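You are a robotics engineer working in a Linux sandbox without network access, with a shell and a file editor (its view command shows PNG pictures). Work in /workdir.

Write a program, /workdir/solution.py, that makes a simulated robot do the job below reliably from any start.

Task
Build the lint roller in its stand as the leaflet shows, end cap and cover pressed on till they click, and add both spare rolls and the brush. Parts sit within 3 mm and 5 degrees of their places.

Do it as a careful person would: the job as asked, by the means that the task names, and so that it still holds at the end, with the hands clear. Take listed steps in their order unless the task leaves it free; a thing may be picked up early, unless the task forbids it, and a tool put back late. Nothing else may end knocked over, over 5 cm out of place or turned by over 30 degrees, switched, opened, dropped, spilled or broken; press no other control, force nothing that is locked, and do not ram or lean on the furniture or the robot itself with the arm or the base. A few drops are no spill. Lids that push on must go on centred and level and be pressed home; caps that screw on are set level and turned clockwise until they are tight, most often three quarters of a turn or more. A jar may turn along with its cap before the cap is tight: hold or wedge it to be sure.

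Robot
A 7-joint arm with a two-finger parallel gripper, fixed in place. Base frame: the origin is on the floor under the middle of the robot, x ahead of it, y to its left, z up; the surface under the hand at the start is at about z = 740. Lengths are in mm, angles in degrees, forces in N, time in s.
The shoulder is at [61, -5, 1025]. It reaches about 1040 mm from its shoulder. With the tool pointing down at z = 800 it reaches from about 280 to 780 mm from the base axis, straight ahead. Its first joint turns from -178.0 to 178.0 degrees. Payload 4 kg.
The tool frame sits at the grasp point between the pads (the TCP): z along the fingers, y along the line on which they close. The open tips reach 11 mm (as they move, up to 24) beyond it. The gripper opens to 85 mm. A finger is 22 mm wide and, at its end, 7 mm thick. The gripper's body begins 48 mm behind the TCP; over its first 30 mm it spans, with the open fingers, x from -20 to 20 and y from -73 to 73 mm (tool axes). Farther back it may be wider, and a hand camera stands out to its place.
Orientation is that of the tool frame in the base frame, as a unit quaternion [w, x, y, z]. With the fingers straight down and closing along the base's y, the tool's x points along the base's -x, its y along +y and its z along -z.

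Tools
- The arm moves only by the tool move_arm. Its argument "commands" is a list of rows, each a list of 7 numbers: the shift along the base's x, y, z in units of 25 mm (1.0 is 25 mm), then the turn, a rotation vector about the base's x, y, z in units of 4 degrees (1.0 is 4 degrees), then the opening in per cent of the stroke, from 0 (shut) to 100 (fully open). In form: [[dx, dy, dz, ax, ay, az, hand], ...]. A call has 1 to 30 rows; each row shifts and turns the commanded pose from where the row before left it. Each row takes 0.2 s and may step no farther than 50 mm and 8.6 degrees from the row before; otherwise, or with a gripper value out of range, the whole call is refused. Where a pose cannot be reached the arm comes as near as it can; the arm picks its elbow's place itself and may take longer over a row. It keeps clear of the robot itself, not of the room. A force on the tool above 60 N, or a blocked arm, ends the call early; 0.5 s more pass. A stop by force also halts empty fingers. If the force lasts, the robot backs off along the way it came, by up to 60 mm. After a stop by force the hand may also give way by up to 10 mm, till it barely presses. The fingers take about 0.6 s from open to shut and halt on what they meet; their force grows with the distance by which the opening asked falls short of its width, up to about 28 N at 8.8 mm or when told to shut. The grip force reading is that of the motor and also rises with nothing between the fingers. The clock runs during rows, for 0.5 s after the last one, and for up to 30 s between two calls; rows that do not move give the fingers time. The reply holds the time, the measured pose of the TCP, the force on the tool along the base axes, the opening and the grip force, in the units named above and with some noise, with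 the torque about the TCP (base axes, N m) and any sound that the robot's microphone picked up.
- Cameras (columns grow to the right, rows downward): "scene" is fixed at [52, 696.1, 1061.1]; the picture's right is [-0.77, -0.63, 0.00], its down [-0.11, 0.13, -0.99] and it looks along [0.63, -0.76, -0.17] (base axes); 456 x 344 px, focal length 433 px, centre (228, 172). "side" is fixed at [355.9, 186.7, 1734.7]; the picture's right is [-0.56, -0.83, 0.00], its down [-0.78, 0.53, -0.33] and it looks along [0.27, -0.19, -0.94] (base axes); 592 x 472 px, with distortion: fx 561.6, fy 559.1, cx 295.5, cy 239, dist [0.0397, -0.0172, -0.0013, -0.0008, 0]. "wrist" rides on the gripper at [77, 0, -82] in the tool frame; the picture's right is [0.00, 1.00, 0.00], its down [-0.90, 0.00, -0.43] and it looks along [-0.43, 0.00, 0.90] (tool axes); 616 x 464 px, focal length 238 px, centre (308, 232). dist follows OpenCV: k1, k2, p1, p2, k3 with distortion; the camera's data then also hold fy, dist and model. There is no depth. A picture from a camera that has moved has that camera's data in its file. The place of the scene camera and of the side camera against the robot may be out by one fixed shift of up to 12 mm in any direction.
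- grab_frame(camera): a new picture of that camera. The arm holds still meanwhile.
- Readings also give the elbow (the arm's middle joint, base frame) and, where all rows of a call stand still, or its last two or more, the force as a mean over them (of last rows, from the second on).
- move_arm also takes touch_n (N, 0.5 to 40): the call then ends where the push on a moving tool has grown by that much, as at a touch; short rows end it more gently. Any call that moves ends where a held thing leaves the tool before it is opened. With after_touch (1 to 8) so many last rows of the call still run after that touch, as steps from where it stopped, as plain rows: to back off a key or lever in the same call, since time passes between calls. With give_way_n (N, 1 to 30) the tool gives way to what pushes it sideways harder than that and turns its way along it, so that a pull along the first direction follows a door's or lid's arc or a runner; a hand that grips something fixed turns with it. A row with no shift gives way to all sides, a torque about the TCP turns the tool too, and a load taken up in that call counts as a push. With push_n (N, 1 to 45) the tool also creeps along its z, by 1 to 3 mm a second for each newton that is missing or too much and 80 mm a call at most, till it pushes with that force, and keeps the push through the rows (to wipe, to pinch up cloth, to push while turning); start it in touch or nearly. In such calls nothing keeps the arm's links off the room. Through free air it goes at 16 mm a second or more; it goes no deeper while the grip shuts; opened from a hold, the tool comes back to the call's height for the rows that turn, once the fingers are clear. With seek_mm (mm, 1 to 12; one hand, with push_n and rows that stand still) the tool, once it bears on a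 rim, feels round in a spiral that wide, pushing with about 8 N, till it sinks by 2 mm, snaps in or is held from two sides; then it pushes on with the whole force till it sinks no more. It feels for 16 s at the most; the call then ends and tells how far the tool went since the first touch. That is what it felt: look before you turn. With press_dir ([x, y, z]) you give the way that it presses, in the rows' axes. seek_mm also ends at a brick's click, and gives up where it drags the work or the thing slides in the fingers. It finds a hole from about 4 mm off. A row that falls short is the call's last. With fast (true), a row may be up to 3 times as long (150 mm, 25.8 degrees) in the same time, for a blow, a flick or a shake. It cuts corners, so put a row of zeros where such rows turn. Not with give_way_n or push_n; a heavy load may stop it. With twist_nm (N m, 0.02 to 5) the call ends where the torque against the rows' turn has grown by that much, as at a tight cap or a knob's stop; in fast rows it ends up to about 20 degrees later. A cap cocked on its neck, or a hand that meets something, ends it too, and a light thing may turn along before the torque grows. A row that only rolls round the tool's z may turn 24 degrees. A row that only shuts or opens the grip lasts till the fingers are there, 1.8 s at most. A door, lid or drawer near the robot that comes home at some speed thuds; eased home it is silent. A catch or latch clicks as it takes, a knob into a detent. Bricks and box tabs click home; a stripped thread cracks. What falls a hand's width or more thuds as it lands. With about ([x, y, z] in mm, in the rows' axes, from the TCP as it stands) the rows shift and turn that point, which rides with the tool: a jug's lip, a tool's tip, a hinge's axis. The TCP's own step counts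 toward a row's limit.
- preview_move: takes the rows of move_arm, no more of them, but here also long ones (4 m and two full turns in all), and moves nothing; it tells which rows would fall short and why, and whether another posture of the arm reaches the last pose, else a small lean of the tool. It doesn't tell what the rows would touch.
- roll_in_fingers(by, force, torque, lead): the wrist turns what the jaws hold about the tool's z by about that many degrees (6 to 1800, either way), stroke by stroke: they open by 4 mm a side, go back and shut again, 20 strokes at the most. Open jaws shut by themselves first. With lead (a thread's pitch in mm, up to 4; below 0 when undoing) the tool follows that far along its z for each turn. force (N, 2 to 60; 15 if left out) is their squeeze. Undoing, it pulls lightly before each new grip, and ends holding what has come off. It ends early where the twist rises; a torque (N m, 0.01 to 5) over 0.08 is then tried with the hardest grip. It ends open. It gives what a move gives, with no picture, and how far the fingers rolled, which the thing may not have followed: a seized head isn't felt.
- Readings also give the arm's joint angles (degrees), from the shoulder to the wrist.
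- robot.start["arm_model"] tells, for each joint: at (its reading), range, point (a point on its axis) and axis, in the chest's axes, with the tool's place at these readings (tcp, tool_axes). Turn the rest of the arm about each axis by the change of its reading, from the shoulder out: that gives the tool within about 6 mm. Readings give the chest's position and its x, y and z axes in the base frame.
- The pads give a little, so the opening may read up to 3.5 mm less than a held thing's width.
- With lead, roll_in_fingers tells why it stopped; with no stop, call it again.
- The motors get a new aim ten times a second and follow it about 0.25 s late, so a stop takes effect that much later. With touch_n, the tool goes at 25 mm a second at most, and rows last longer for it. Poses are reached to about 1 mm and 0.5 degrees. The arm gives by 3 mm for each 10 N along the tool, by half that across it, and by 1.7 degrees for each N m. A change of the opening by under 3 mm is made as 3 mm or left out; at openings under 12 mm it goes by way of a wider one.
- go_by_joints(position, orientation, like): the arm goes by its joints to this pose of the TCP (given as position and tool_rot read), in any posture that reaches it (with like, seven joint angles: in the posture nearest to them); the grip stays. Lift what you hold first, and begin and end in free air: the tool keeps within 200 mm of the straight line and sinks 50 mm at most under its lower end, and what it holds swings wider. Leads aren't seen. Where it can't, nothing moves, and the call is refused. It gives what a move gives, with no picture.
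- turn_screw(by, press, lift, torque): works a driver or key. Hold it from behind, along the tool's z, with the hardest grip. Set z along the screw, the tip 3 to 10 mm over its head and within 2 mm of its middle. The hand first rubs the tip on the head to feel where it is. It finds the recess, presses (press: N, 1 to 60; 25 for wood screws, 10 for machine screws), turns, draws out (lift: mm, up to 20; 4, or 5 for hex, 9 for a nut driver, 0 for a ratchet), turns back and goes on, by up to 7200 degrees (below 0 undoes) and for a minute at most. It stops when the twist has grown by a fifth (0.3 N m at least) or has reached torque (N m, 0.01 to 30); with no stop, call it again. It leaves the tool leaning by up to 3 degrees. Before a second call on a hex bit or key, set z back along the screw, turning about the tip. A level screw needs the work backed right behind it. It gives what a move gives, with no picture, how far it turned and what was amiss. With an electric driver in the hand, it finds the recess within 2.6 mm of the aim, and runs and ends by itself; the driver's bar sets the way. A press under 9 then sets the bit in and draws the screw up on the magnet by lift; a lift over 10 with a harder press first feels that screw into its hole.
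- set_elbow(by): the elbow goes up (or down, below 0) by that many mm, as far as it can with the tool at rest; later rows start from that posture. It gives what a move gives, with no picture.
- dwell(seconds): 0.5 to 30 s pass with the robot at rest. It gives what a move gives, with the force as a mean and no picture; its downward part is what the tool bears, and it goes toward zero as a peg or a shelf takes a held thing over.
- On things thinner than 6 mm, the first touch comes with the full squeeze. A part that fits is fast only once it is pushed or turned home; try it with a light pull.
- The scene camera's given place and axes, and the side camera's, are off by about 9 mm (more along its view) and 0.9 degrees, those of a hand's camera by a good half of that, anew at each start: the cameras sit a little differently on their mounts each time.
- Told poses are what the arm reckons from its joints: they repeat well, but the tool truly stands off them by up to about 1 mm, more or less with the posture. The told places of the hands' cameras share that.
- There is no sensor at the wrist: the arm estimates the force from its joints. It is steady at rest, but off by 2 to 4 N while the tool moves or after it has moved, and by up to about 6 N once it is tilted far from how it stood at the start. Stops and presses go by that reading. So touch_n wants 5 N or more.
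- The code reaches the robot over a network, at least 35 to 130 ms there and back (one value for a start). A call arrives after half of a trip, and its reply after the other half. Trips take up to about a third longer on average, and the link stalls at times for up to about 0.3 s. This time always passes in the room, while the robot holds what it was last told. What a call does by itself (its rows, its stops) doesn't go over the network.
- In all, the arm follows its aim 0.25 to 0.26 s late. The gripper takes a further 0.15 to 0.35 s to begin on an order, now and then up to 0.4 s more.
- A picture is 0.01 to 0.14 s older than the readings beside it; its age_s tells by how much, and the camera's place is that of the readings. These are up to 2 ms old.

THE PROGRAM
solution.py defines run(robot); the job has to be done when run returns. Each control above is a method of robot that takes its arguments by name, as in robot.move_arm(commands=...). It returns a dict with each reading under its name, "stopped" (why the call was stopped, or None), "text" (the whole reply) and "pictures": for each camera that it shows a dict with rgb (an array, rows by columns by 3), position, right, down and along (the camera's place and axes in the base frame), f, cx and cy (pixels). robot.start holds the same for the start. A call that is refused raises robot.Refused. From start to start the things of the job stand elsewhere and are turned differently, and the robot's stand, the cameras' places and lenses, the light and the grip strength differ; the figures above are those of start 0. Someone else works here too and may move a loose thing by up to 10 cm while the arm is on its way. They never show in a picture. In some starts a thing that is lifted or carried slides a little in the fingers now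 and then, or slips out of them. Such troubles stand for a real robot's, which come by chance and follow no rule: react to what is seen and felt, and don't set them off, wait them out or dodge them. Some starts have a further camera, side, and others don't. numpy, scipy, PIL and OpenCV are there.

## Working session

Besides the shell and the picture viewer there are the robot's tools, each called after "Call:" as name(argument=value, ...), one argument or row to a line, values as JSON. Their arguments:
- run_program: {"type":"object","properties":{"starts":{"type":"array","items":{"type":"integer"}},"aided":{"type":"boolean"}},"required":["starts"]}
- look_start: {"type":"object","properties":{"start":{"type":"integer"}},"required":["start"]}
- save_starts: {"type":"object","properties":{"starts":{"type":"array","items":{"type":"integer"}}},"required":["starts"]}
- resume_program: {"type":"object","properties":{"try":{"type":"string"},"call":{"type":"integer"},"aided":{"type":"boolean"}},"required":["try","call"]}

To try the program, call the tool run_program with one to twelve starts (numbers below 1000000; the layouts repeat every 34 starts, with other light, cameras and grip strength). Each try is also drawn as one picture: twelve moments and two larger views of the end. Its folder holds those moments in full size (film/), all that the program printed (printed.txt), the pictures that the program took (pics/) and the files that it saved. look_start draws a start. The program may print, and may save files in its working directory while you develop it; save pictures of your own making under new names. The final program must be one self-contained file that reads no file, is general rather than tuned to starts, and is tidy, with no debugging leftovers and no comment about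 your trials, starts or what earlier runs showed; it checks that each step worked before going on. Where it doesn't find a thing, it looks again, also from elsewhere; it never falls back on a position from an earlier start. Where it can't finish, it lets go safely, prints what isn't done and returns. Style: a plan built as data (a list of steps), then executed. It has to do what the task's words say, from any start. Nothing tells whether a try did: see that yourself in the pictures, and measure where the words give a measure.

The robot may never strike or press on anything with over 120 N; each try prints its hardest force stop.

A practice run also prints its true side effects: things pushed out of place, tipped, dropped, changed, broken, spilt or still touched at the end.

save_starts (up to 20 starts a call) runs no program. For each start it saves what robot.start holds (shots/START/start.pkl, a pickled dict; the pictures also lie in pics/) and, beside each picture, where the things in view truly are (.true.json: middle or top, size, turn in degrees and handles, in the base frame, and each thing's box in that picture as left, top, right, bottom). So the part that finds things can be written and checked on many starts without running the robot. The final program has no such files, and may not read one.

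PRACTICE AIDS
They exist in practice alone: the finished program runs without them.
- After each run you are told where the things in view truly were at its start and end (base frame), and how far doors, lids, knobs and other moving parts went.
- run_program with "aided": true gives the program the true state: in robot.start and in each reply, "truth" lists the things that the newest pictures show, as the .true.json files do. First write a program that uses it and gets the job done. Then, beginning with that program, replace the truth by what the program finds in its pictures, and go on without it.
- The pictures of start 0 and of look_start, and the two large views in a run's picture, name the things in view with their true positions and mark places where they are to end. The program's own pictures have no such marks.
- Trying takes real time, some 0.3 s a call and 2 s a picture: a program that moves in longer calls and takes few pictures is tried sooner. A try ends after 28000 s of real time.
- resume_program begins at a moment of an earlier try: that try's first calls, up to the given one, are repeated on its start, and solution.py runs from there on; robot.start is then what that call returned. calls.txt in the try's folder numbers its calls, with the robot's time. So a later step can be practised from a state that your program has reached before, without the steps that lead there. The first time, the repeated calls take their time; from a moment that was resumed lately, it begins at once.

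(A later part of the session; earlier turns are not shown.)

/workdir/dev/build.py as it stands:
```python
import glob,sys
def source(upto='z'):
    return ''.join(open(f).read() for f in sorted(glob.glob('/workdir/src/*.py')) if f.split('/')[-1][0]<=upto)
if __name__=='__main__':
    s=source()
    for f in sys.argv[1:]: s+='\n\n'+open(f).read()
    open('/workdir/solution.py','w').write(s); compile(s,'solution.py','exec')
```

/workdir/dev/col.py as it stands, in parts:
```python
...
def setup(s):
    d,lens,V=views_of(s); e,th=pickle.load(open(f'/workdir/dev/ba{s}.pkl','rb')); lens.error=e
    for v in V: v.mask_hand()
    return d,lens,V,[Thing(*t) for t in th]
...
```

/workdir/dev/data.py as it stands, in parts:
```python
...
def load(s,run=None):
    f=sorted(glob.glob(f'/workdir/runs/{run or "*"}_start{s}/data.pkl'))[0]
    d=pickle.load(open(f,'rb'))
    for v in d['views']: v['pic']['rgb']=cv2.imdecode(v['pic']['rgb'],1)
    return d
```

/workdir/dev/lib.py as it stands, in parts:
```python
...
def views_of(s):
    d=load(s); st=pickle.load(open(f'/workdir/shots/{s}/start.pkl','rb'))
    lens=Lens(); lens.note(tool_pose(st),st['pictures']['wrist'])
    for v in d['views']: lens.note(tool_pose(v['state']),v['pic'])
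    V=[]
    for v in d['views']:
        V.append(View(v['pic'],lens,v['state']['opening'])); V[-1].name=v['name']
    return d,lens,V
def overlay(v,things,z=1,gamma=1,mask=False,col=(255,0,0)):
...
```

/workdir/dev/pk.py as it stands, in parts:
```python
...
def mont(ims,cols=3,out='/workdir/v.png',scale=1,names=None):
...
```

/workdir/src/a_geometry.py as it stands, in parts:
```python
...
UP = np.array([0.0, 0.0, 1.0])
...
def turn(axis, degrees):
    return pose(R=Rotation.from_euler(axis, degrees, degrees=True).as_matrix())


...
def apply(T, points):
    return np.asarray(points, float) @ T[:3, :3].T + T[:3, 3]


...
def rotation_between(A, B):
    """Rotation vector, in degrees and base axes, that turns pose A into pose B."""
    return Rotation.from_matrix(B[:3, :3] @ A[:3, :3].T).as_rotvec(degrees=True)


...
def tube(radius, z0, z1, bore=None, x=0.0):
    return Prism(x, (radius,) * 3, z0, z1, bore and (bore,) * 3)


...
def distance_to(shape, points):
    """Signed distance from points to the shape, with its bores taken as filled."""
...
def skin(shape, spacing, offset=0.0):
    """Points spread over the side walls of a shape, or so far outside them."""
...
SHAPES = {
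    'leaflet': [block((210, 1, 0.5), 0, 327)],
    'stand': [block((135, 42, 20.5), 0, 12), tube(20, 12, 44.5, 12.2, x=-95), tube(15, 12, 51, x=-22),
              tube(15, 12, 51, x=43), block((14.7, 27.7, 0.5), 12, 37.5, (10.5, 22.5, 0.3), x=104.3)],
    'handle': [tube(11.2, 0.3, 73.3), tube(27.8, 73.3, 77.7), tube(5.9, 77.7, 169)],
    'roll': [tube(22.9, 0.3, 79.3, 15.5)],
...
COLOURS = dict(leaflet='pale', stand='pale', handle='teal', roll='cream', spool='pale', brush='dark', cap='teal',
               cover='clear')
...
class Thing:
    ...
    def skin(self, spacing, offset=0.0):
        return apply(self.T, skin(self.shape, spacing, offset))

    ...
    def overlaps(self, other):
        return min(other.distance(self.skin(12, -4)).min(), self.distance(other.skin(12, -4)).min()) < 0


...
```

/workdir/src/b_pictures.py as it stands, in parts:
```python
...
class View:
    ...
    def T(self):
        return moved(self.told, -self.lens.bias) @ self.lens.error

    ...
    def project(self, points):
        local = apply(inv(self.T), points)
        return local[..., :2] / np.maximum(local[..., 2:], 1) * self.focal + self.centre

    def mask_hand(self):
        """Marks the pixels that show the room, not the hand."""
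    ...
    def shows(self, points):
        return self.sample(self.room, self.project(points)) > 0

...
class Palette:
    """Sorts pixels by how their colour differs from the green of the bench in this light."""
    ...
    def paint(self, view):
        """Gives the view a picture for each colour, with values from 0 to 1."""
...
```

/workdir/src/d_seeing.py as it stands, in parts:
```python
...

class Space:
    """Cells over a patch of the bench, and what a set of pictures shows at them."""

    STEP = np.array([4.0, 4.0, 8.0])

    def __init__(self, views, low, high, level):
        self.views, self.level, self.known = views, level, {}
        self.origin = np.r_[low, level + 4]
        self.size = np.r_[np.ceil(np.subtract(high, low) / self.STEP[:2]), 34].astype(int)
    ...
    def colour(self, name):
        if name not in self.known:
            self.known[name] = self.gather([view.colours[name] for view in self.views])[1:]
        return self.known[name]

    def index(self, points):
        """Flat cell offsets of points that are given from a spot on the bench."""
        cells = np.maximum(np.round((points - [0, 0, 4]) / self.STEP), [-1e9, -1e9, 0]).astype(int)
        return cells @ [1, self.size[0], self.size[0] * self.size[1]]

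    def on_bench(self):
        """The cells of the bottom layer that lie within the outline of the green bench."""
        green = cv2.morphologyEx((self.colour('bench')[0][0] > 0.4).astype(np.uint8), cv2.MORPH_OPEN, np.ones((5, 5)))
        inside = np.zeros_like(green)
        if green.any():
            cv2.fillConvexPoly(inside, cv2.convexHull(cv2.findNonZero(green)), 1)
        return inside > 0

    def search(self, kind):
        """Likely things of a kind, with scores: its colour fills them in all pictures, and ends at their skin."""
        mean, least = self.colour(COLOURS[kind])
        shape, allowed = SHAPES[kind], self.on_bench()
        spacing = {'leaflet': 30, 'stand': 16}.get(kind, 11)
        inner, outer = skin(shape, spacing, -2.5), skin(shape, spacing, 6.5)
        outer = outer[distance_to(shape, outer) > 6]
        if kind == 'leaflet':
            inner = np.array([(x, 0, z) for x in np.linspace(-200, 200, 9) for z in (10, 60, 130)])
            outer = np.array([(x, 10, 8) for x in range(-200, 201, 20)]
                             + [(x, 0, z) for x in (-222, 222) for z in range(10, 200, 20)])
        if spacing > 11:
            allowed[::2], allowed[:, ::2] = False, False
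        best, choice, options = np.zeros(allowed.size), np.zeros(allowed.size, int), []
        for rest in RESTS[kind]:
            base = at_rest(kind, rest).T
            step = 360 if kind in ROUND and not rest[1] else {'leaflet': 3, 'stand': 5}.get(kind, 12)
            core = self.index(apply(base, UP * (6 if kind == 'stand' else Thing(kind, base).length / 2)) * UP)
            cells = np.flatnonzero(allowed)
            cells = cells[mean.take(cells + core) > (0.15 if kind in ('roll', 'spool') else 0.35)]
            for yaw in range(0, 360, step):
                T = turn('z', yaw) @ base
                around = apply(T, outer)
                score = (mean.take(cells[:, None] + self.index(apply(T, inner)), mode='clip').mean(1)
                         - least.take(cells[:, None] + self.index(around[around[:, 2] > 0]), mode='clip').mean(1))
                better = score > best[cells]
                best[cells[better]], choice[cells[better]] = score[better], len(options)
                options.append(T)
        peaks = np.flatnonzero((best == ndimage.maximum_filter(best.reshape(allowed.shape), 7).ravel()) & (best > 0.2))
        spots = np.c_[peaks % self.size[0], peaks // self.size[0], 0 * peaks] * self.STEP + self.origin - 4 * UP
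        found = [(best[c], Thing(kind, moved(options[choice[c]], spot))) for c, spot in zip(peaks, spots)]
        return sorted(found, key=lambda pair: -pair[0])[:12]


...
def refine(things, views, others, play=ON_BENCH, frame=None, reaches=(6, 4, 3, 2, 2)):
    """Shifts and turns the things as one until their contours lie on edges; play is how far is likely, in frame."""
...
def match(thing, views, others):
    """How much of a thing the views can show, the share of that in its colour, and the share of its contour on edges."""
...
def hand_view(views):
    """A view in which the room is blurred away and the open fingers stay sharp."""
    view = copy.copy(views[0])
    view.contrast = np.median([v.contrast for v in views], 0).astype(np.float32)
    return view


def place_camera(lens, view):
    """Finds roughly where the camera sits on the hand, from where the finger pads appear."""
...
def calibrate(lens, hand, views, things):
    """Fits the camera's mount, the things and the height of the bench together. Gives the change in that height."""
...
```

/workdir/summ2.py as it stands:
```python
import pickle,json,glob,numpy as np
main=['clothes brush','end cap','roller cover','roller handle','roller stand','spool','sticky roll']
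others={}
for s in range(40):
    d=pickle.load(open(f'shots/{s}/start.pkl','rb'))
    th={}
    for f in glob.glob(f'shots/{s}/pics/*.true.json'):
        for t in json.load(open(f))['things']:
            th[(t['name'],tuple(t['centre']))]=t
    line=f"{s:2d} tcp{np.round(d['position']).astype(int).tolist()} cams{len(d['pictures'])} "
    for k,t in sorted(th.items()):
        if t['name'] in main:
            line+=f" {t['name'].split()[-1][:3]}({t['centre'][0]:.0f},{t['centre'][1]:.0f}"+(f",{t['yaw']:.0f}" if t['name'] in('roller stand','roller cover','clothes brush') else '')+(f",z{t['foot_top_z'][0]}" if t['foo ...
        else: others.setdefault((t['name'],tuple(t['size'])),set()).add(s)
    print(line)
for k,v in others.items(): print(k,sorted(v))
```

```bash
cd /workdir; python3 summ2.py; cat dev/exp0.py; cat dev/data.py dev/pk.py; cat runs/006_start0/solution.py | tail -60
```

```text
 0 tcp[424, -178, 1061] cams3  bru(566,-166,100) cap(794,70) cov(642,215,102) han(661,377) sta(687,-50,-80) spo(567,105) rol(571,-231) rol(576,14) rol(591,-309)
 1 tcp[536, -92, 1010] cams3  bru(619,-283,-165) cap(748,285) cov(576,329,29) han(693,89) sta(586,-28,-87) spo(548,171) rol(537,-308) rol(687,-56) rol(727,-203)
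 2 tcp[350, 298, 1030] cams3  bru(501,-203,-71) cap(741,60) cov(751,313,-138) han(545,102) sta(645,-13,-88) spo(549,180) rol(532,-96) rol(542,5) rol(664,-231)
 3 tcp[460, -275, 998] cams3  bru(601,-238,-53) cap(626,-12) cov(738,201,162) han(651,92) sta(708,-211,-99) spo(565,31) rol(530,-126) rol(600,-150) rol(636,-398)
 4 tcp[424, -178, 1068] cams3  bru(677,-264,-104) cap(569,-260) cov(555,208,0) han(533,-126) sta(650,-60,-90) spo(600,134) rol(553,-342) rol(746,-150) rol(752,-84)
 5 tcp[466, -279, 1010] cams3  bru(585,-38,-57) cap(704,212) cov(626,129,158) han(856,306) sta(758,-36,-91) spo(667,348) rol(632,-125) rol(813,-254) rol(848,-48)
 6 tcp[456, -59, 1044] cams3  bru(558,-178,58) cap(699,61) cov(654,341,49) han(589,74) sta(629,-51,172) spo(553,265) rol(524,-285) rol(605,-251) rol(739,-181)
 7 tcp[463, 34, 1050] cams3  bru(604,-258,-65) cap(551,120) cov(674,358,-10) han(513,38) sta(650,40,-90) spo(607,273) rol(546,-49) rol(731,-148) rol(850,-159)
 8 tcp[45, 374, 1090] cams3  bru(577,401,4) cap(471,510) cov(377,714,-76) han(234,587) sta(460,370,-43) spo(279,337) rol(409,276) rol(621,202) rol(694,235)
 9 tcp[551, 24, 989] cams3  bru(544,-84,56) cap(752,133) cov(595,330,90) han(714,358) sta(650,40,-90) spo(547,79) rol(557,0) rol(568,-168) rol(681,-253)
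10 tcp[454, -298, 1039] cams3  bru(580,-123,132) cap(541,42) cov(708,277,-179) han(598,252) sta(697,-103,-87) spo(796,59) rol(566,-57) rol(577,-330) rol(796,-102)
11 tcp[528, 140, 997] cams3  bru(710,-199,-118) cap(536,201) cov(632,315,-27) han(533,-107) sta(663,8,-98) spo(519,-19) rol(541,-250) rol(679,-282) rol(829,-288)
12 tcp[488, -26, 1046] cams3  bru(538,-48,75) cap(481,89) cov(586,164,72) han(746,135) sta(630,-157,-88) spo(739,-165) rol(518,-318) rol(561,-426) rol(675,-356)
13 tcp[437, 143, 1090] cams3  bru(602,74,-86) cap(644,-8) cov(781,212,140) han(722,85) sta(765,-127,-85) spo(640,140) rol(616,-106) rol(639,-231) rol(694,-324)
14 tcp[359, 287, 1088] cams3  bru(745,55,-99) cap(464,288) cov(534,297,95) han(606,609) sta(678,253,-113) spo(504,442) rol(514,172) rol(529,67) rol(622,9)
15 tcp[456, 59, 1046] cams3  bru(718,-31,11) cap(532,20) cov(737,119,61) han(525,292) sta(639,6,89) spo(622,198) rol(501,-186) rol(533,-54) rol(735,-236)
16 tcp[420, 224, 1077] cams3  bru(429,172,-122) cap(494,417) cov(510,87,-103) han(592,510) sta(600,140,-90) spo(513,297) rol(513,-125) rol(687,9) rol(800,-142)
17 tcp[417, 193, 1062] cams3  bru(498,-385,-128) cap(745,-143) cov(536,105,-117) han(626,238) sta(625,-108,-88) spo(541,-56) rol(518,-204) rol(600,-350) rol(730,-321)
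18 tcp[457, 51, 1039] cams3  bru(309,551,161) cap(411,422) cov(402,837,6) han(246,625) sta(512,517,120) spo(373,369) rol(515,289) rol(672,288) rol(687,390)
19 tcp[491, 46, 1058] cams3  bru(733,-306,85) cap(571,148) cov(653,271,24) han(787,239) sta(627,-56,-84) spo(512,-41) rol(524,-285) rol(657,-251) rol(727,-168)
20 tcp[492, 12, 1058] cams3  bru(467,-289,106) cap(468,92) cov(521,240,-77) han(684,207) sta(614,-58,-91) spo(516,19) rol(506,-59) rol(630,-301) rol(744,-325)
21 tcp[473, -260, 984] cams3  bru(508,-249,20) cap(442,-72) cov(693,263,67) han(498,21) sta(600,-73,-86) spo(595,217) rol(488,-154) rol(697,-187) rol(756,-333)
22 tcp[380, 257, 996] cams3  bru(648,227,43) cap(783,73) cov(603,357,-171) han(767,389) sta(700,40,-90) spo(594,-33) rol(540,-128) rol(662,-207) rol(752,-233)
23 tcp[359, -233, 1017] cams3  bru(499,-147,-14) cap(532,237) cov(562,90,-54) han(641,236) sta(621,-53,-177) spo(681,72) rol(584,-152) rol(592,-279) rol(670,-338)
24 tcp[460, 0, 1082] cams3  bru(533,96,-100) cap(505,-197) cov(752,226,45) han(519,214) sta(624,-122,-91) spo(531,-60) rol(527,-325) rol(691,-320) rol(733,-105)
25 tcp[480, -144, 1027] cams3  bru(686,127,-125) cap(460,85) cov(541,358,11) han(585,111) sta(640,-178,-79) spo(455,168) rol(459,-49) rol(521,-229) rol(554,17)
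26 tcp[543, 14, 985] cams3  bru(687,-210,-51) cap(642,398) cov(734,148,135) han(529,204) sta(617,24,178) spo(512,104) rol(563,-102) rol(653,-83) rol(845,-246)
27 tcp[413, 229, 1094] cams3  bru(521,-85,39) cap(506,3) cov(496,127,46) han(656,287) sta(633,-79,-95) spo(586,324) rol(427,-226) rol(470,-308) rol(497,-211)
28 tcp[538, 91, 1000] cams3  bru(824,-37,-79) cap(654,4) cov(632,-109,-88) han(635,110) sta(735,-46,-90) spo(681,240) rol(622,-214) rol(638,-318) rol(752,-270)
29 tcp[449, 129, 1001] cams3  bru(556,-22,95) cap(564,388) cov(720,367,-130) han(578,209) sta(672,7,-91) spo(769,45) rol(555,-122) rol(577,107) rol(690,-207)
30 tcp[446, -310, 1039] cams3  bru(733,-78,-15) cap(549,-99) cov(673,323,-1) han(552,222) sta(649,-11,-87) spo(554,70) rol(548,-263) rol(631,-309) rol(636,-225)
31 tcp[483, -16, 1037] cams3  bru(735,-78,-140) cap(543,-329) cov(524,160,-78) han(576,282) sta(640,-44,-86) spo(693,235) rol(516,35) rol(613,-253) rol(736,19)
32 tcp[455, 69, 1028] cams3  bru(661,-155,-149) cap(612,171) cov(613,280,71) han(847,341) sta(776,-52,106) spo(660,-1) rol(602,-271) rol(649,-69) rol(694,-241)
33 tcp[538, 79, 1017] cams3  bru(604,-2,-60) cap(584,-159) cov(582,301,-85) han(585,175) sta(696,-104,-91) spo(793,245) rol(515,80) rol(558,-75) rol(782,48)
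34 tcp[457, 52, 1024] cams3  bru(566,-166,100) cap(794,70) cov(642,215,102) han(661,377) sta(687,-50,-80) spo(567,105) rol(571,-231) rol(576,14) rol(591,-309)
35 tcp[452, 88, 1037] cams3  bru(619,-283,-165) cap(747,285) cov(576,330,29) han(693,89) sta(586,-28,-87) spo(548,171) rol(537,-308) rol(687,-56) rol(727,-203)
36 tcp[503, -12, 994] cams3  bru(501,-203,-71) cap(741,60) cov(751,313,-138) han(545,102) sta(645,-13,-88) spo(549,180) rol(532,-96) rol(542,5) rol(664,-231)
37 tcp[339, -302, 1039] cams3  bru(600,-238,-53) cap(626,-13) cov(738,201,162) han(651,92) sta(708,-211,-99) spo(565,31) rol(530,-126) rol(600,-150) rol(635,-398)
38 tcp[452, 86, 1053] cams3  bru(677,-264,-104) cap(569,-260) cov(555,208,0) han(533,-126) sta(650,-60,-90) spo(600,134) rol(553,-342) rol(746,-150) rol(752,-84)
39 tcp[509, -192, 1026] cams3  bru(585,-38,-57) cap(704,212) cov(626,129,158) han(856,306) sta(758,-36,-91) spo(667,348) rol(632,-125) rol(813,-254) rol(848,-48)
('handle block', (70.0, 70.0, 30.0)) [1, 7, 9, 11, 12, 15, 16, 19, 20, 22, 24, 26, 27, 28, 29, 31, 33, 34, 35, 36, 38]
('leaflet', (420.0, 193.0, 265.0)) [1, 9, 11, 20, 21, 25, 26, 36]
('peg block', (144.0, 96.0, 36.0)) [2, 17, 22, 27]
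('sock peg', (20.0, 18.0, 66.0)) [2, 8, 11, 12, 13, 17, 22, 27, 28, 29, 33, 35, 38]
('airer post', (18.0, 18.0, 202.0)) [11, 12, 17, 27, 28, 33]
('post block', (70.0, 70.0, 40.0)) [11]
import pickle
np.set_printoptions(precision=1,suppress=True,linewidth=170)
OUT=pose(R=np.diag([1.,-1,-1]))
def tool_pose(st):
    q=st['tool_rot']; return pose(st['position'],Rotation.from_quat([*q[1:],q[0]]).as_matrix())
class X:
    def __init__(s,robot,start):
        s.r=robot; s.st=pickle.load(open(f'/workdir/shots/{start}/start.pkl','rb')); s.k=Chain(s.st); s.upd(robot.start); s.aim=s.T.copy(); s.hand=100. if s.last['grip_force']<3 else 0
        e,th=pickle.load(open(f'/workdir/dev/ba{start}.pkl','rb')); s.err=e; s.things=[Thing(*t) for t in th]; s.n=0
    def get(s,kind,i=0): return [t for t in s.things if t.kind==kind][i]
    def upd(s,r): s.last=r; s.T=tool_pose(r)
    def say(s,tag):
        r=s.last; ex={k:v for k,v in r.items() if k not in('position','tool_rot','wrist_force','moment','opening','grip_force','joint angles','elbow','clock','text','stopped','pictures','truth','chest position','chest axes') and not k.startswith('joints')}
        extra=[l for l in r['text'].split('\n') if not any(l.startswith(k) for k in ('position','tool_rot','wrist_force','moment','opening','grip_force','joint angles','elbow','clock','chest','joints'))]
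        print(tag,'p',s.T[:3,3],'d',s.T[:3,3]-s.aim[:3,3],rotation_between(s.aim,s.T),'F',r['wrist_force'],'M',r['moment'],'op',r['opening'],r['grip_force'],(r['stopped'] or '')[:60],[e for e in extra if not e.startswith(('stopped in','mean f','stops so'))] or '',[k for k in ex if not k.startswith(('stopped in','mean f','stops so'))] or '')
    def go(s,G,hand=None,step=30,tag='go',**kw):
        s.hand=s.hand if hand is None else hand
        d=G[:3,3]-s.aim[:3,3]; rv=rotation_between(s.aim,G); n=max(1,int(np.ceil(max(np.linalg.norm(d)/step,np.linalg.norm(rv)/6))))
        rows=[[float(v) for v in (*(d/n/25),*(rv/n/4),s.hand)]]*n
        for i in range(0,n,30):
            s.upd(s.r.move_arm(commands=rows[i:i+30],**kw))
            if s.last['stopped']: break
        a0=s.aim; s.aim=G.copy(); s.say(tag)
        if s.last['stopped']: u=unit(d); s.aim=moved(G,u*((s.T[:3,3]-G[:3,3])@u))
    def by(s,x=0,y=0,z=0,**kw): s.go(moved(s.aim,[x,y,z]),**kw)
    def grip(s,w): s.go(s.aim,hand=w/.85,tag='grip')
    def jgo(s,G):
        az=np.degrees(np.arctan2(G[1,3],G[0,3]-60))
        seeds=np.array([[az+e,30,e*1.0,80,0,j6,j7] for j7 in (-120,0,120) for e in (-40,0,40) for j6 in (60,-40)],float)
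        q,err=s.k.solve(np.tile(G,(len(seeds),1,1)),seeds,40)
        i=np.argmin(err*100+np.abs(q[:,2])+np.abs(q[:,6])*.2+np.abs(q[:,4])*.2)
        x,y,z,w=Rotation.from_matrix(G[:3,:3]).as_quat()
        s.upd(s.r.go_by_joints(position=G[:3,3].tolist(),orientation=[w,x,y,z],like=q[i].tolist())); s.aim=G.copy(); s.say('jgo'); print('    q',q[i],err[i].round(1))
    def snap(s,name):
        r=s.r.grab_frame(camera='wrist'); r['state']=s.last; pickle.dump(r,open(f'{name}.pkl','wb'))
def G(p,tilt=25,az=None):
    az=np.degrees(np.arctan2(p[1],p[0]-60)) if az is None else az
    return shift(*p)@turn('z',az)@turn('y',-tilt)@OUT
import pickle,cv2,numpy as np,glob
def load(s,run=None):
    f=sorted(glob.glob(f'/workdir/runs/{run or "*"}_start{s}/data.pkl'))[0]
    d=pickle.load(open(f,'rb'))
    for v in d['views']: v['pic']['rgb']=cv2.imdecode(v['pic']['rgb'],1)
    return d
import sys,pickle,numpy as np
from PIL import Image, ImageDraw
def pic(f):
    r=pickle.load(open(f,'rb')); return list(r['pictures'].values())[0]
def mont(ims,cols=3,out='/workdir/v.png',scale=1,names=None):
    ims=[Image.fromarray(np.asarray(i).astype(np.uint8)) for i in ims]
    w,h=int(max(i.width for i in ims)*scale),int(max(i.height for i in ims)*scale)
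    W=Image.new('RGB',(w*cols,h*((len(ims)+cols-1)//cols)))
    for i,im in enumerate(ims):
        im=im.resize((int(im.width*scale),int(im.height*scale)),Image.LANCZOS)
        if names: ImageDraw.Draw(im).text((3,3),str(names[i]),fill=(255,255,0))
        W.paste(im,((i%cols)*w,(i//cols)*h))
    W.save(out)
if __name__=='__main__':
    d=sys.argv[3]; mont([pic(f'{d}/{n}.pkl')['rgb'] for n in sys.argv[4:]],int(sys.argv[1]),scale=float(sys.argv[2]),names=sys.argv[4:])
CAM=np.array([77.,0,-82])
OUT=np.diag([1.,-1,-1])
def R_quat(R):
    x,y,z,w=Rot.from_matrix(R).as_quat(); return [float(w),float(x),float(y),float(z)]
def toolR(az,tilt,roll=0):
    return Rz(az)@Ry(-tilt)@OUT@Rz(roll)
def campose(target,dist,R,up=0.15):
    al=R@np.array([-0.431,0,0.902]); dn=R@np.array([-.902,0,-.431])
    v=al-up*dn; v/=np.linalg.norm(v)
    return np.array(target,float)-v*dist-R@CAM
def best_q(k,p,R):
    az=np.degrees(np.arctan2(p[1],p[0]-60))
    seeds=np.array([[az+e,30,e*1.0,80,0,60,j7] for j7 in (-120,0,120) for e in (-40,0,40)],float)
    q,err=k.ik(np.tile(p,(len(seeds),1)),np.tile(R,(len(seeds),1,1)),seeds)
    cost=err*100+np.abs(q[:,2])+np.abs(q[:,6])*.2+np.abs(q[:,4])*.2
    i=np.argmin(cost); return q[i],err[i]
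def jgo(a,k,p,R):
    q,err=best_q(k,np.array(p,float),R)
    if err>1: print('unreachable',p,err); return None
    t0=a.last['clock']
    try: r=a.r.go_by_joints(position=[float(v) for v in p],orientation=R_quat(R),like=[float(v) for v in q])
    except a.r.Refused as e: print('refused',e); return None
    a.upd(r); a.p=np.array(p,float); a.R=R

    return r
def run(robot):
    a=Arm(robot); k=Kin(robot.start); data=[]; truth={}
    def note(r):
        for t in r.get('truth',[]): truth[(t['name'],tuple(np.round(np.array(t['centre'])/20)))]=t
    note(robot.start)
    def snap(name):
        r=robot.grab_frame(camera='wrist'); note(r); p=dict(r['pictures']['wrist']); p['rgb']=cv2.imencode('.png',p['rgb'])[1]
        data.append(dict(name=name,pic=p,state={x:y for x,y in a.last.items() if x not in('truth','pictures','text')},truth=r['truth']))
    def view(name,az,r,z,tilt,roll=0,hand=None):
        R=toolR(az,tilt,roll); p=np.array([60,0,0])+Rz(az)@[r,0,z]
        if hand is not None and hand!=a.hand: a.go(a.p,hand=hand)
        if jgo(a,k,p,R): snap(name)
    a.go([a.p[0],a.p[1],1120])
    az0=np.degrees(np.arctan2(a.p[1],a.p[0]-60))
    view('over',az0,430,1250,40)
    main=[t for t in truth.values() if t['name'] in('sticky roll','spool','roller handle','end cap','roller cover','clothes brush')]
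    azs=[np.degrees(np.arctan2(t['centre'][1],t['centre'][0]-60)) for t in main]; az=(max(azs)+min(azs))/2
    for i,d in enumerate((-39,-13,13,39)): view(f'in{i}',az+d,420,1050,30,hand=100 if i<2 else 0)
    for i,(d,roll) in enumerate(((32,80),(16,0),(0,0),(-16,0),(-32,-80))): view(f'out{i}',az+d,640 if roll==0 else 600,1060,20 if roll==0 else 0,roll,hand=100 if i!=2 else 50)
    def close(name,t,d,azm,tilt,roll=0,zmin=930):
        R=toolR(azm,tilt,roll); p=campose(t,d,R)
        if p[2]<zmin: p=campose(t,d+(zmin-p[2])*1.05,R)
        if np.hypot(p[0]-60,p[1])>700: return
        if best_q(k,p,R)[1]>1: return
        if jgo(a,k,[p[0],p[1],1040],R):
            if jgo(a,k,p,R): snap(name)
            jgo(a,k,[p[0],p[1],1040],R)
    for t in list(truth.values()):
        c=np.array(t['centre']); azm=np.degrees(np.arctan2(c[1],c[0]-60)); far=np.hypot(c[0]-60,c[1])>700
        if t['name']=='roller cover':
            close('cover0',c,200,azm,40 if far else 25,zmin=950)
            close('cover1',c,200,azm,45 if far else 0,zmin=950)
        if t['name'] in('clothes brush','end cap'): close(t['name'],c,200,azm,40 if far else 15,zmin=950)
    pickle.dump(dict(views=data,truth=list(truth.values()),start={x:y for x,y in robot.start.items() if x!='pictures'}),open('data.pkl','wb'))
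    print(len(data))
```

View /workdir/start0/pics/000_scene.png

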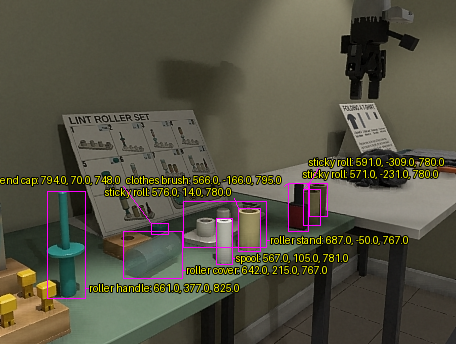

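View /workdir/start0/pics/000_wrist.png

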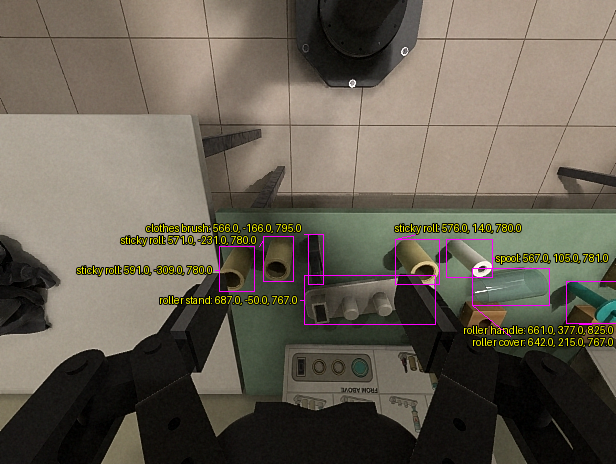

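```bash
cd /workdir/dev; cat > t2.py <<'E'
from col import *
s=int(sys.argv[1])
d,lens,V,th=setup(s); V=V[1:10]
pal=Palette(V)
for v in V: pal.paint(v)
def cls(v):
    c=v.colours; im=np.zeros(v.rgb.shape)
    for k,col in dict(bench=(0,90,0),clear=(160,0,160),teal=(0,200,255),cream=(255,220,0),pale=(220,220,220),dark=(200,0,0)).items(): im+=c[k][...,None]*col
    return (im*v.room[...,None]).clip(0,255)
mont([overlay(V[i],th) for i in (1,2,6)]+[cls(V[i]) for i in (1,2,6)],3)
E
python3 t2.py 2
```

```text
(no output)
```

View /workdir/v.png

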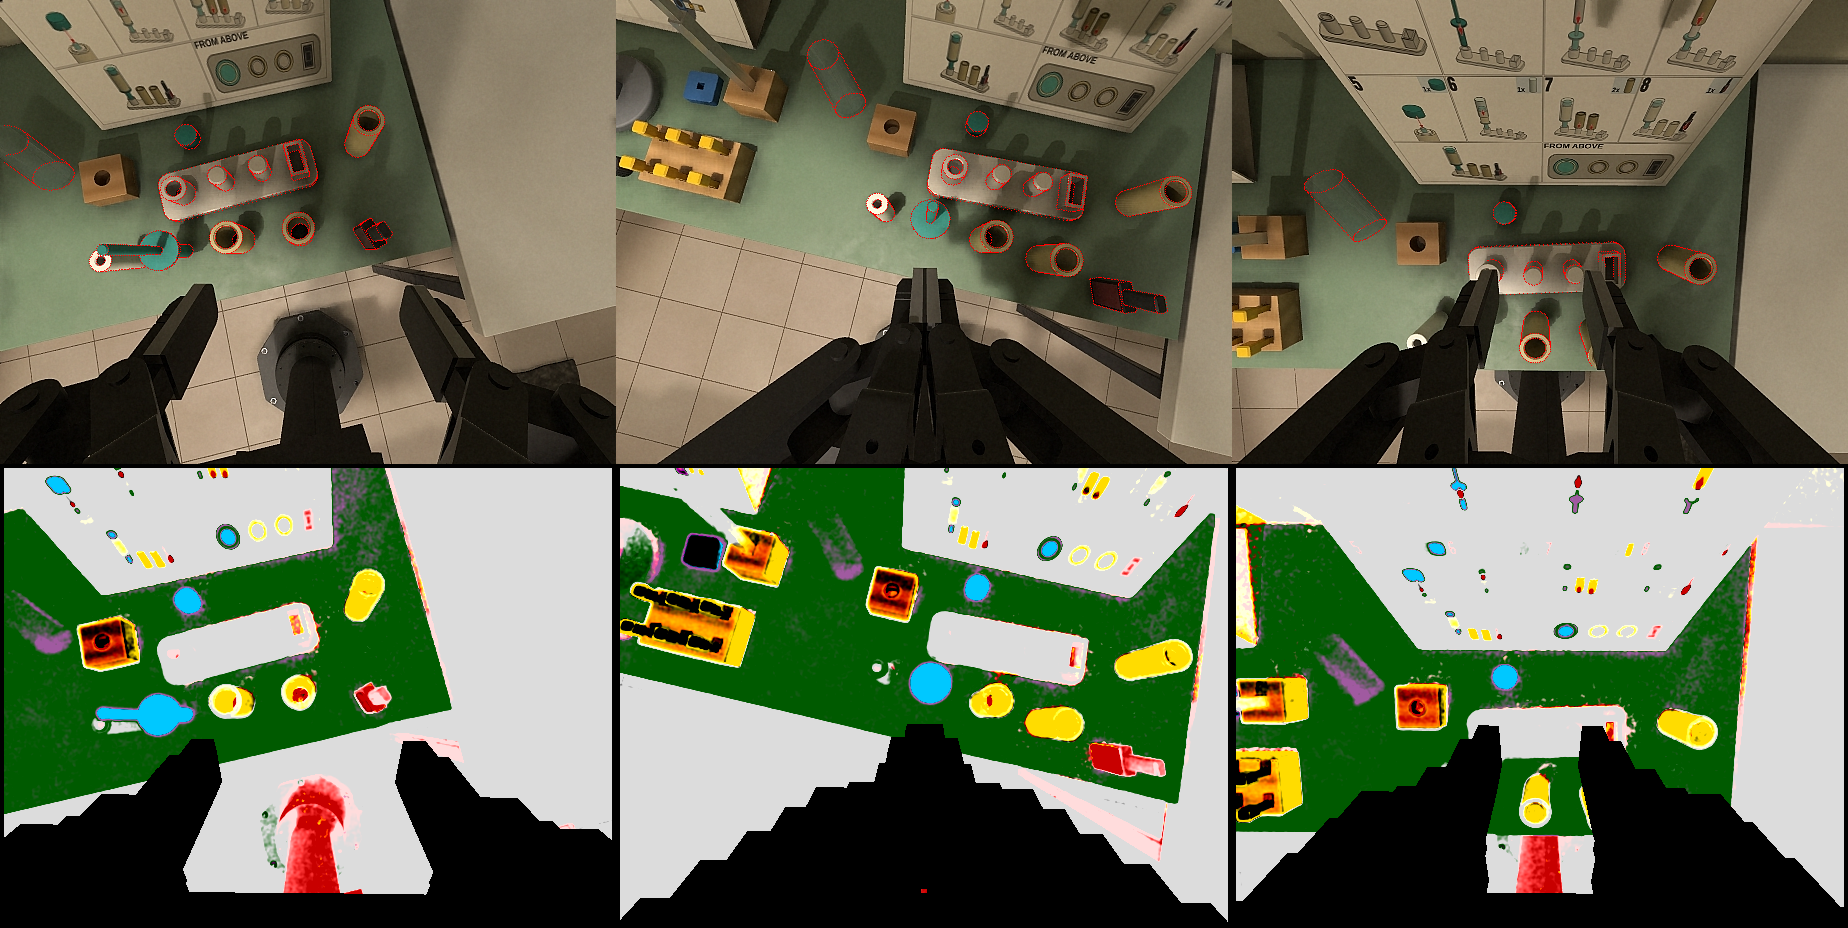

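```bash
cd /workdir; python3 - <<'E'
import re
s=open('src/d_seeing.py').read()
old=s[s.index("    def search(self, kind):"):s.index("        best, choice, options")]
new='''    def search(self, kind):
        """Likely things of a kind, with scores: its colour fills them in all pictures, and ends at their skin."""
        mean, least = self.colour(COLOURS[kind])
        inner, outer = probes(kind)
        allowed = self.on_bench()
        if kind in ('leaflet', 'stand'):
            allowed[::2], allowed[:, ::2] = False, False
'''
s=s.replace(old,new)
s=s.replace('''class Space:''','''def probes(kind):
    """Points just inside a thing, and points round it that some picture should show clear of it."""
    shape = SHAPES[kind]
    if kind == 'leaflet':
        foot = [(x, 10, 8) for x in range(-200, 201, 20)]
        sides = [(x, 0, z) for x in (-222, 222) for z in range(10, 200, 20)]
        return np.array([(x, 0, z) for x in range(-200, 201, 50) for z in (10, 60, 130)]), np.array(foot + sides)
    if kind == 'stand':
        return skin(shape[:1], 16, -5), skin(shape[:1], 16, 7)
    inner, outer = skin(shape, 11, -2.5), skin(shape, 11, 6.5)
    if kind == 'spool':
        inner = np.vstack([inner[::2], skin([tube(10, 79, 80)], 4)])
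    return inner, outer[distance_to(shape, outer) > 6]


class Space:''')
s=s.replace("core = self.index(apply(base, UP * (6 if kind == 'stand' else Thing(kind, base).length / 2)) * UP)","core = self.index(apply(base, inner.mean(0)) * UP)")
s=s.replace("(0.15 if kind in ('roll', 'spool') else 0.35)","(0.1 if kind in ('roll', 'spool') else 0.35)")
s=s.replace("key=lambda pair: -pair[0])[:12]","key=lambda pair: -pair[0])")
open('src/d_seeing.py','w').write(s)
E
cd dev; cat > t.py <<'E'
from lib import *
for s in map(int,sys.argv[1:]):
    d,lens,V=views_of(s); V=[v for v in V[1:10]]; e,th=pickle.load(open(f'ba{s}.pkl','rb')); th=[Thing(*t) for t in th]
    t0=time.time(); hv=hand_view([v for v in V if v.opening>84]); place_camera(lens,hv)
    for v in V: v.mask_hand()
    pal=Palette(V)
    for v in V: pal.paint(v)
    sp=Space(V,(150,-600),(1100,1000),740)
    marks=[t for _,t in sp.search('roll')[:3]+sp.search('handle')[:1]]
    t1=time.time(); rise=calibrate(lens,hv,V,marks); t2=time.time()
    print(s,'cam',lens.error[:3,3]-e[:3,3],rotation_between(e,lens.error),'rise %.1f'%rise,'%.1f %.1f'%(t1-t0,t2-t1))
    sp=Space(V,(150,-600),(1100,1000),740+rise); known=[]
    for k in ['leaflet','stand','handle','roll','brush','cap','spool','cover']:
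        t0=time.time(); f=[p for p in sp.search(k)[:40]]; out=[]; c=[]
        for sc,t in f:
            if len(c)>=(5 if k=='roll' else 3): break
            if any(t.overlaps(o) for o in known): continue
            for tt in ([t,Thing(k,t.T@turn('z',180))] if k=='stand' else [t]):
                refine([tt],V,known); m=match(tt,V,known); c.append((sc+m.edges,tt))
                dd=min([np.linalg.norm(o.T[:3,3]-tt.T[:3,3]) if k!='cover' else np.linalg.norm(o.middle-tt.middle) for o in th if o.kind==k]+[999]); out.append('%.2f/%.2f/%.2f(%.1f)'%(sc,m.colour,m.edges,dd))
        c.sort(key=lambda p:-p[0]); known+=[t for _,t in c[:3 if k=='roll' else 1]]
        print('   ',k,*out,'%.1fs'%(time.time()-t0))
    mont([overlay(v,known) for v in V],3)
E
python3 t.py 0 1 2
```

```text
0 cam [-0.4  -1.19  0.46] [-0.16  0.04  0.  ] rise 0.7 1.0 0.4
    leaflet 0.87/0.94/0.63(999.0) 0.69/0.86/0.29(999.0) 0.67/0.94/0.28(999.0) 0.5s
    stand 0.97/0.94/0.45(0.8) 0.97/0.98/0.78(0.4) 0.69/0.80/0.42(43.9) 0.69/0.82/0.34(40.4) 0.9s
    handle 0.80/0.97/0.80(0.4) 0.53/0.57/0.33(69.7) 0.5s
    roll 0.93/0.93/0.86(0.4) 0.92/0.92/0.86(0.4) 0.85/0.85/0.89(0.4) 0.54/0.62/0.41(438.3) 0.43/0.53/0.53(474.3) 0.7s
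    brush 0.89/0.92/0.82(0.6) 0.56/0.91/0.43(778.3) 0.52/0.52/0.42(380.1) 0.6s
    cap 0.99/0.99/0.86(0.5) 0.69/0.17/0.33(367.2) 0.25/0.11/0.37(447.1) 0.3s
    spool 0.96/0.96/0.86(0.5) 0.70/0.57/0.20(163.3) 0.67/0.64/0.26(448.9) 0.7s
    cover 0.71/0.92/0.68(0.7) 0.21/0.22/0.34(362.4) 0.4s
1 cam [ 0.42  0.02 -0.59] [ 0.02 -0.05 -0.01] rise -0.1 0.9 0.4
    leaflet 0.89/0.87/0.48(999.0) 0.67/0.89/0.34(999.0) 0.67/0.77/0.20(999.0) 0.6s
    stand 0.98/1.00/0.81(0.3) 0.98/0.98/0.42(0.6) 0.70/0.82/0.40(44.2) 0.70/0.83/0.30(39.3) 1.0s
    handle 0.83/1.00/0.92(0.4) 0.35/0.32/0.15(140.5) 0.32/0.28/0.17(244.3) 0.6s
    roll 1.00/1.00/0.94(0.3) 0.99/1.00/0.92(0.4) 0.98/0.99/0.95(0.3) 0.53/0.57/0.44(524.9) 0.50/0.49/0.38(477.1) 0.8s
    brush 0.93/0.93/0.81(0.3) 0.52/0.54/0.25(473.8) 0.50/0.74/0.25(857.7) 0.7s
    cap 0.98/1.00/0.95(0.4) 0.29/0.28/0.38(339.8) 0.2s
    spool 0.99/0.99/0.96(0.3) 0.70/0.59/0.14(402.5) 0.67/0.57/0.16(558.2) 0.6s
    cover 0.72/0.95/0.65(0.4) 0.20/0.22/0.20(252.4) 0.4s
2 cam [ 0.09 -0.53 -0.73] [-0.09 -0.03  0.  ] rise -0.3 1.0 0.4
    leaflet 0.91/0.94/0.59(999.0) 0.70/0.80/0.26(999.0) 0.68/0.85/0.33(999.0) 0.6s
    stand 0.96/0.95/0.50(0.7) 0.96/0.98/0.86(0.7) 0.68/0.75/0.36(46.6) 0.68/0.76/0.44(45.3) 1.1s
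    handle 0.78/1.00/0.92(0.7) 0.35/0.32/0.30(186.5) 0.31/0.45/0.22(58.9) 0.6s
    roll 0.98/0.99/0.95(0.7) 0.93/0.92/0.96(0.7) 0.88/0.87/0.97(0.7) 0.59/0.63/0.45(446.2) 0.58/0.66/0.43(442.0) 0.9s
    brush 0.92/0.95/0.88(0.7) 0.49/0.70/0.40(826.2) 0.49/0.53/0.29(430.0) 0.6s
    cap 1.00/1.00/0.97(0.7) 0.30/0.02/0.11(233.8) 0.2s
    spool 0.68/0.70/0.16(213.2) 0.67/0.62/0.21(376.6) 0.67/0.62/0.35(622.5) 0.7s
    cover 0.44/0.49/0.39(9.7) 0.39/0.39/0.20(595.1) 0.39/0.39/0.24(577.0) 0.6s
```

View /workdir/v.png

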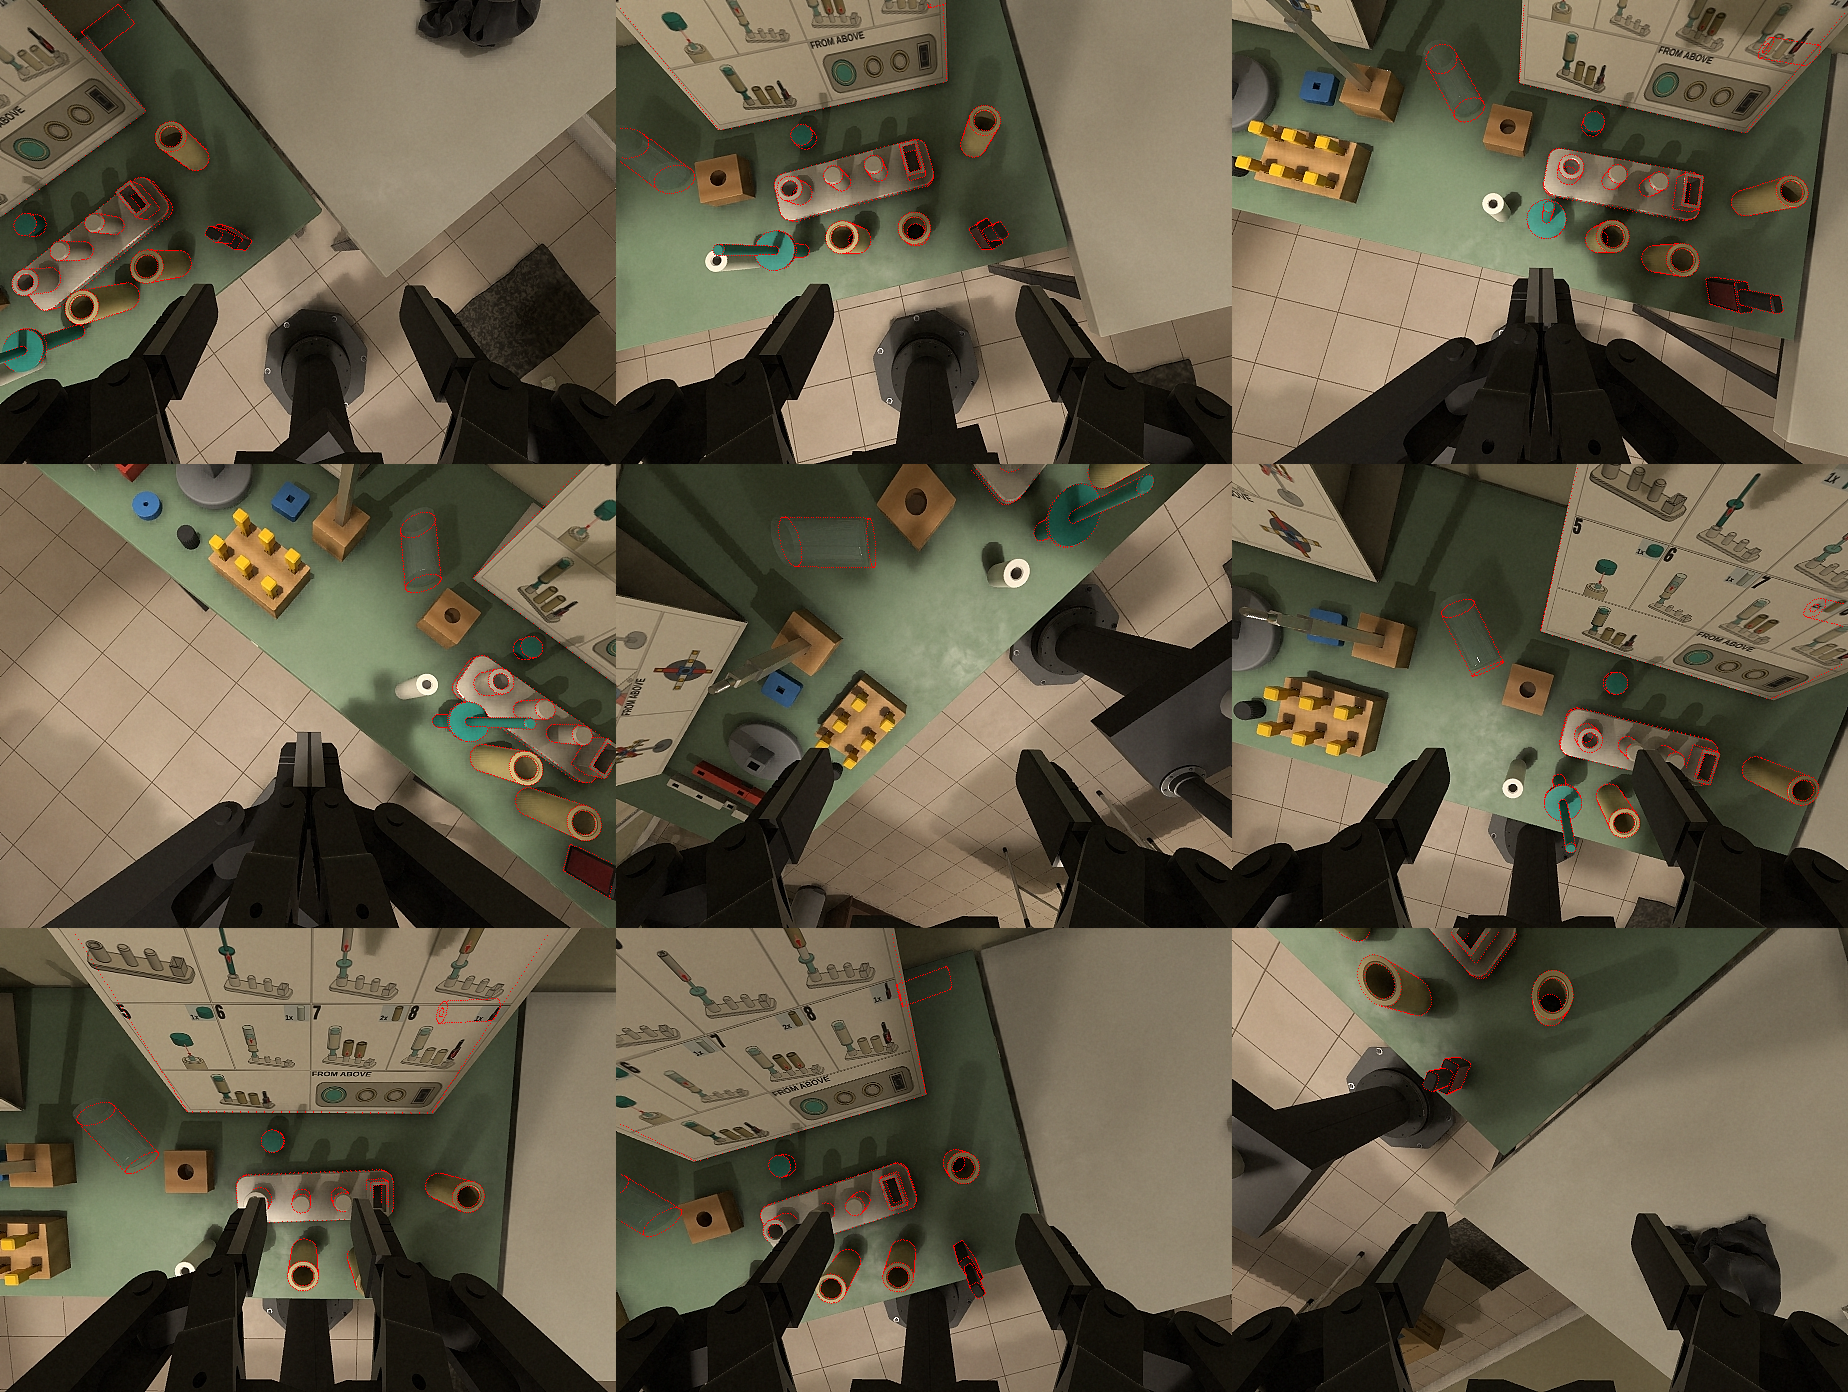

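```bash
cd /workdir/dev; cat > t2.py <<'E'
from col import *
ims=[]
for s in map(int,sys.argv[1:]):
    d,lens,V,th=setup(s); pal=Palette(V[1:10])
    cv=[t for t in th if t.kind=='cover'][0]
    W=sorted([v for v in V if v.shows(cv.skin(15)).mean()>.9],key=lambda v:np.linalg.norm(v.eye-cv.middle))
    for v in [W[0],W[min(2,len(W)-1)],W[min(3,len(W)-1)]]:
        pal.paint(v)
        c=v.project(cv.middle); r=int(80*238/np.linalg.norm(v.eye-cv.middle)*1.2)
        red,blue,light=cv2.split(v.tones-pal.green); tint=blue-1.5*red-np.interp(light,*pal.tints)
        M=np.float32([[150/r,0,150-c[0]*150/r],[0,150/r,150-c[1]*150/r]])
        a=cv2.warpAffine((255*(v.rgb/255.)**.7).astype(np.uint8),M,(300,300),flags=cv2.INTER_CUBIC)
        b=cv2.warpAffine(np.dstack([(tint*900+60).clip(0,255)]*3).astype(np.uint8),M,(300,300),flags=cv2.INTER_CUBIC)
        u=M@np.r_[v.project(apply(cv.T,[0,0,0])),1]; cv2.circle(b,(int(u[0]),int(u[1])),3,(255,0,0),-1)
        ims+=[a,b]
mont(ims,6)
E
python3 t2.py 0 2 3 6 7
```

```text
(no output)
```

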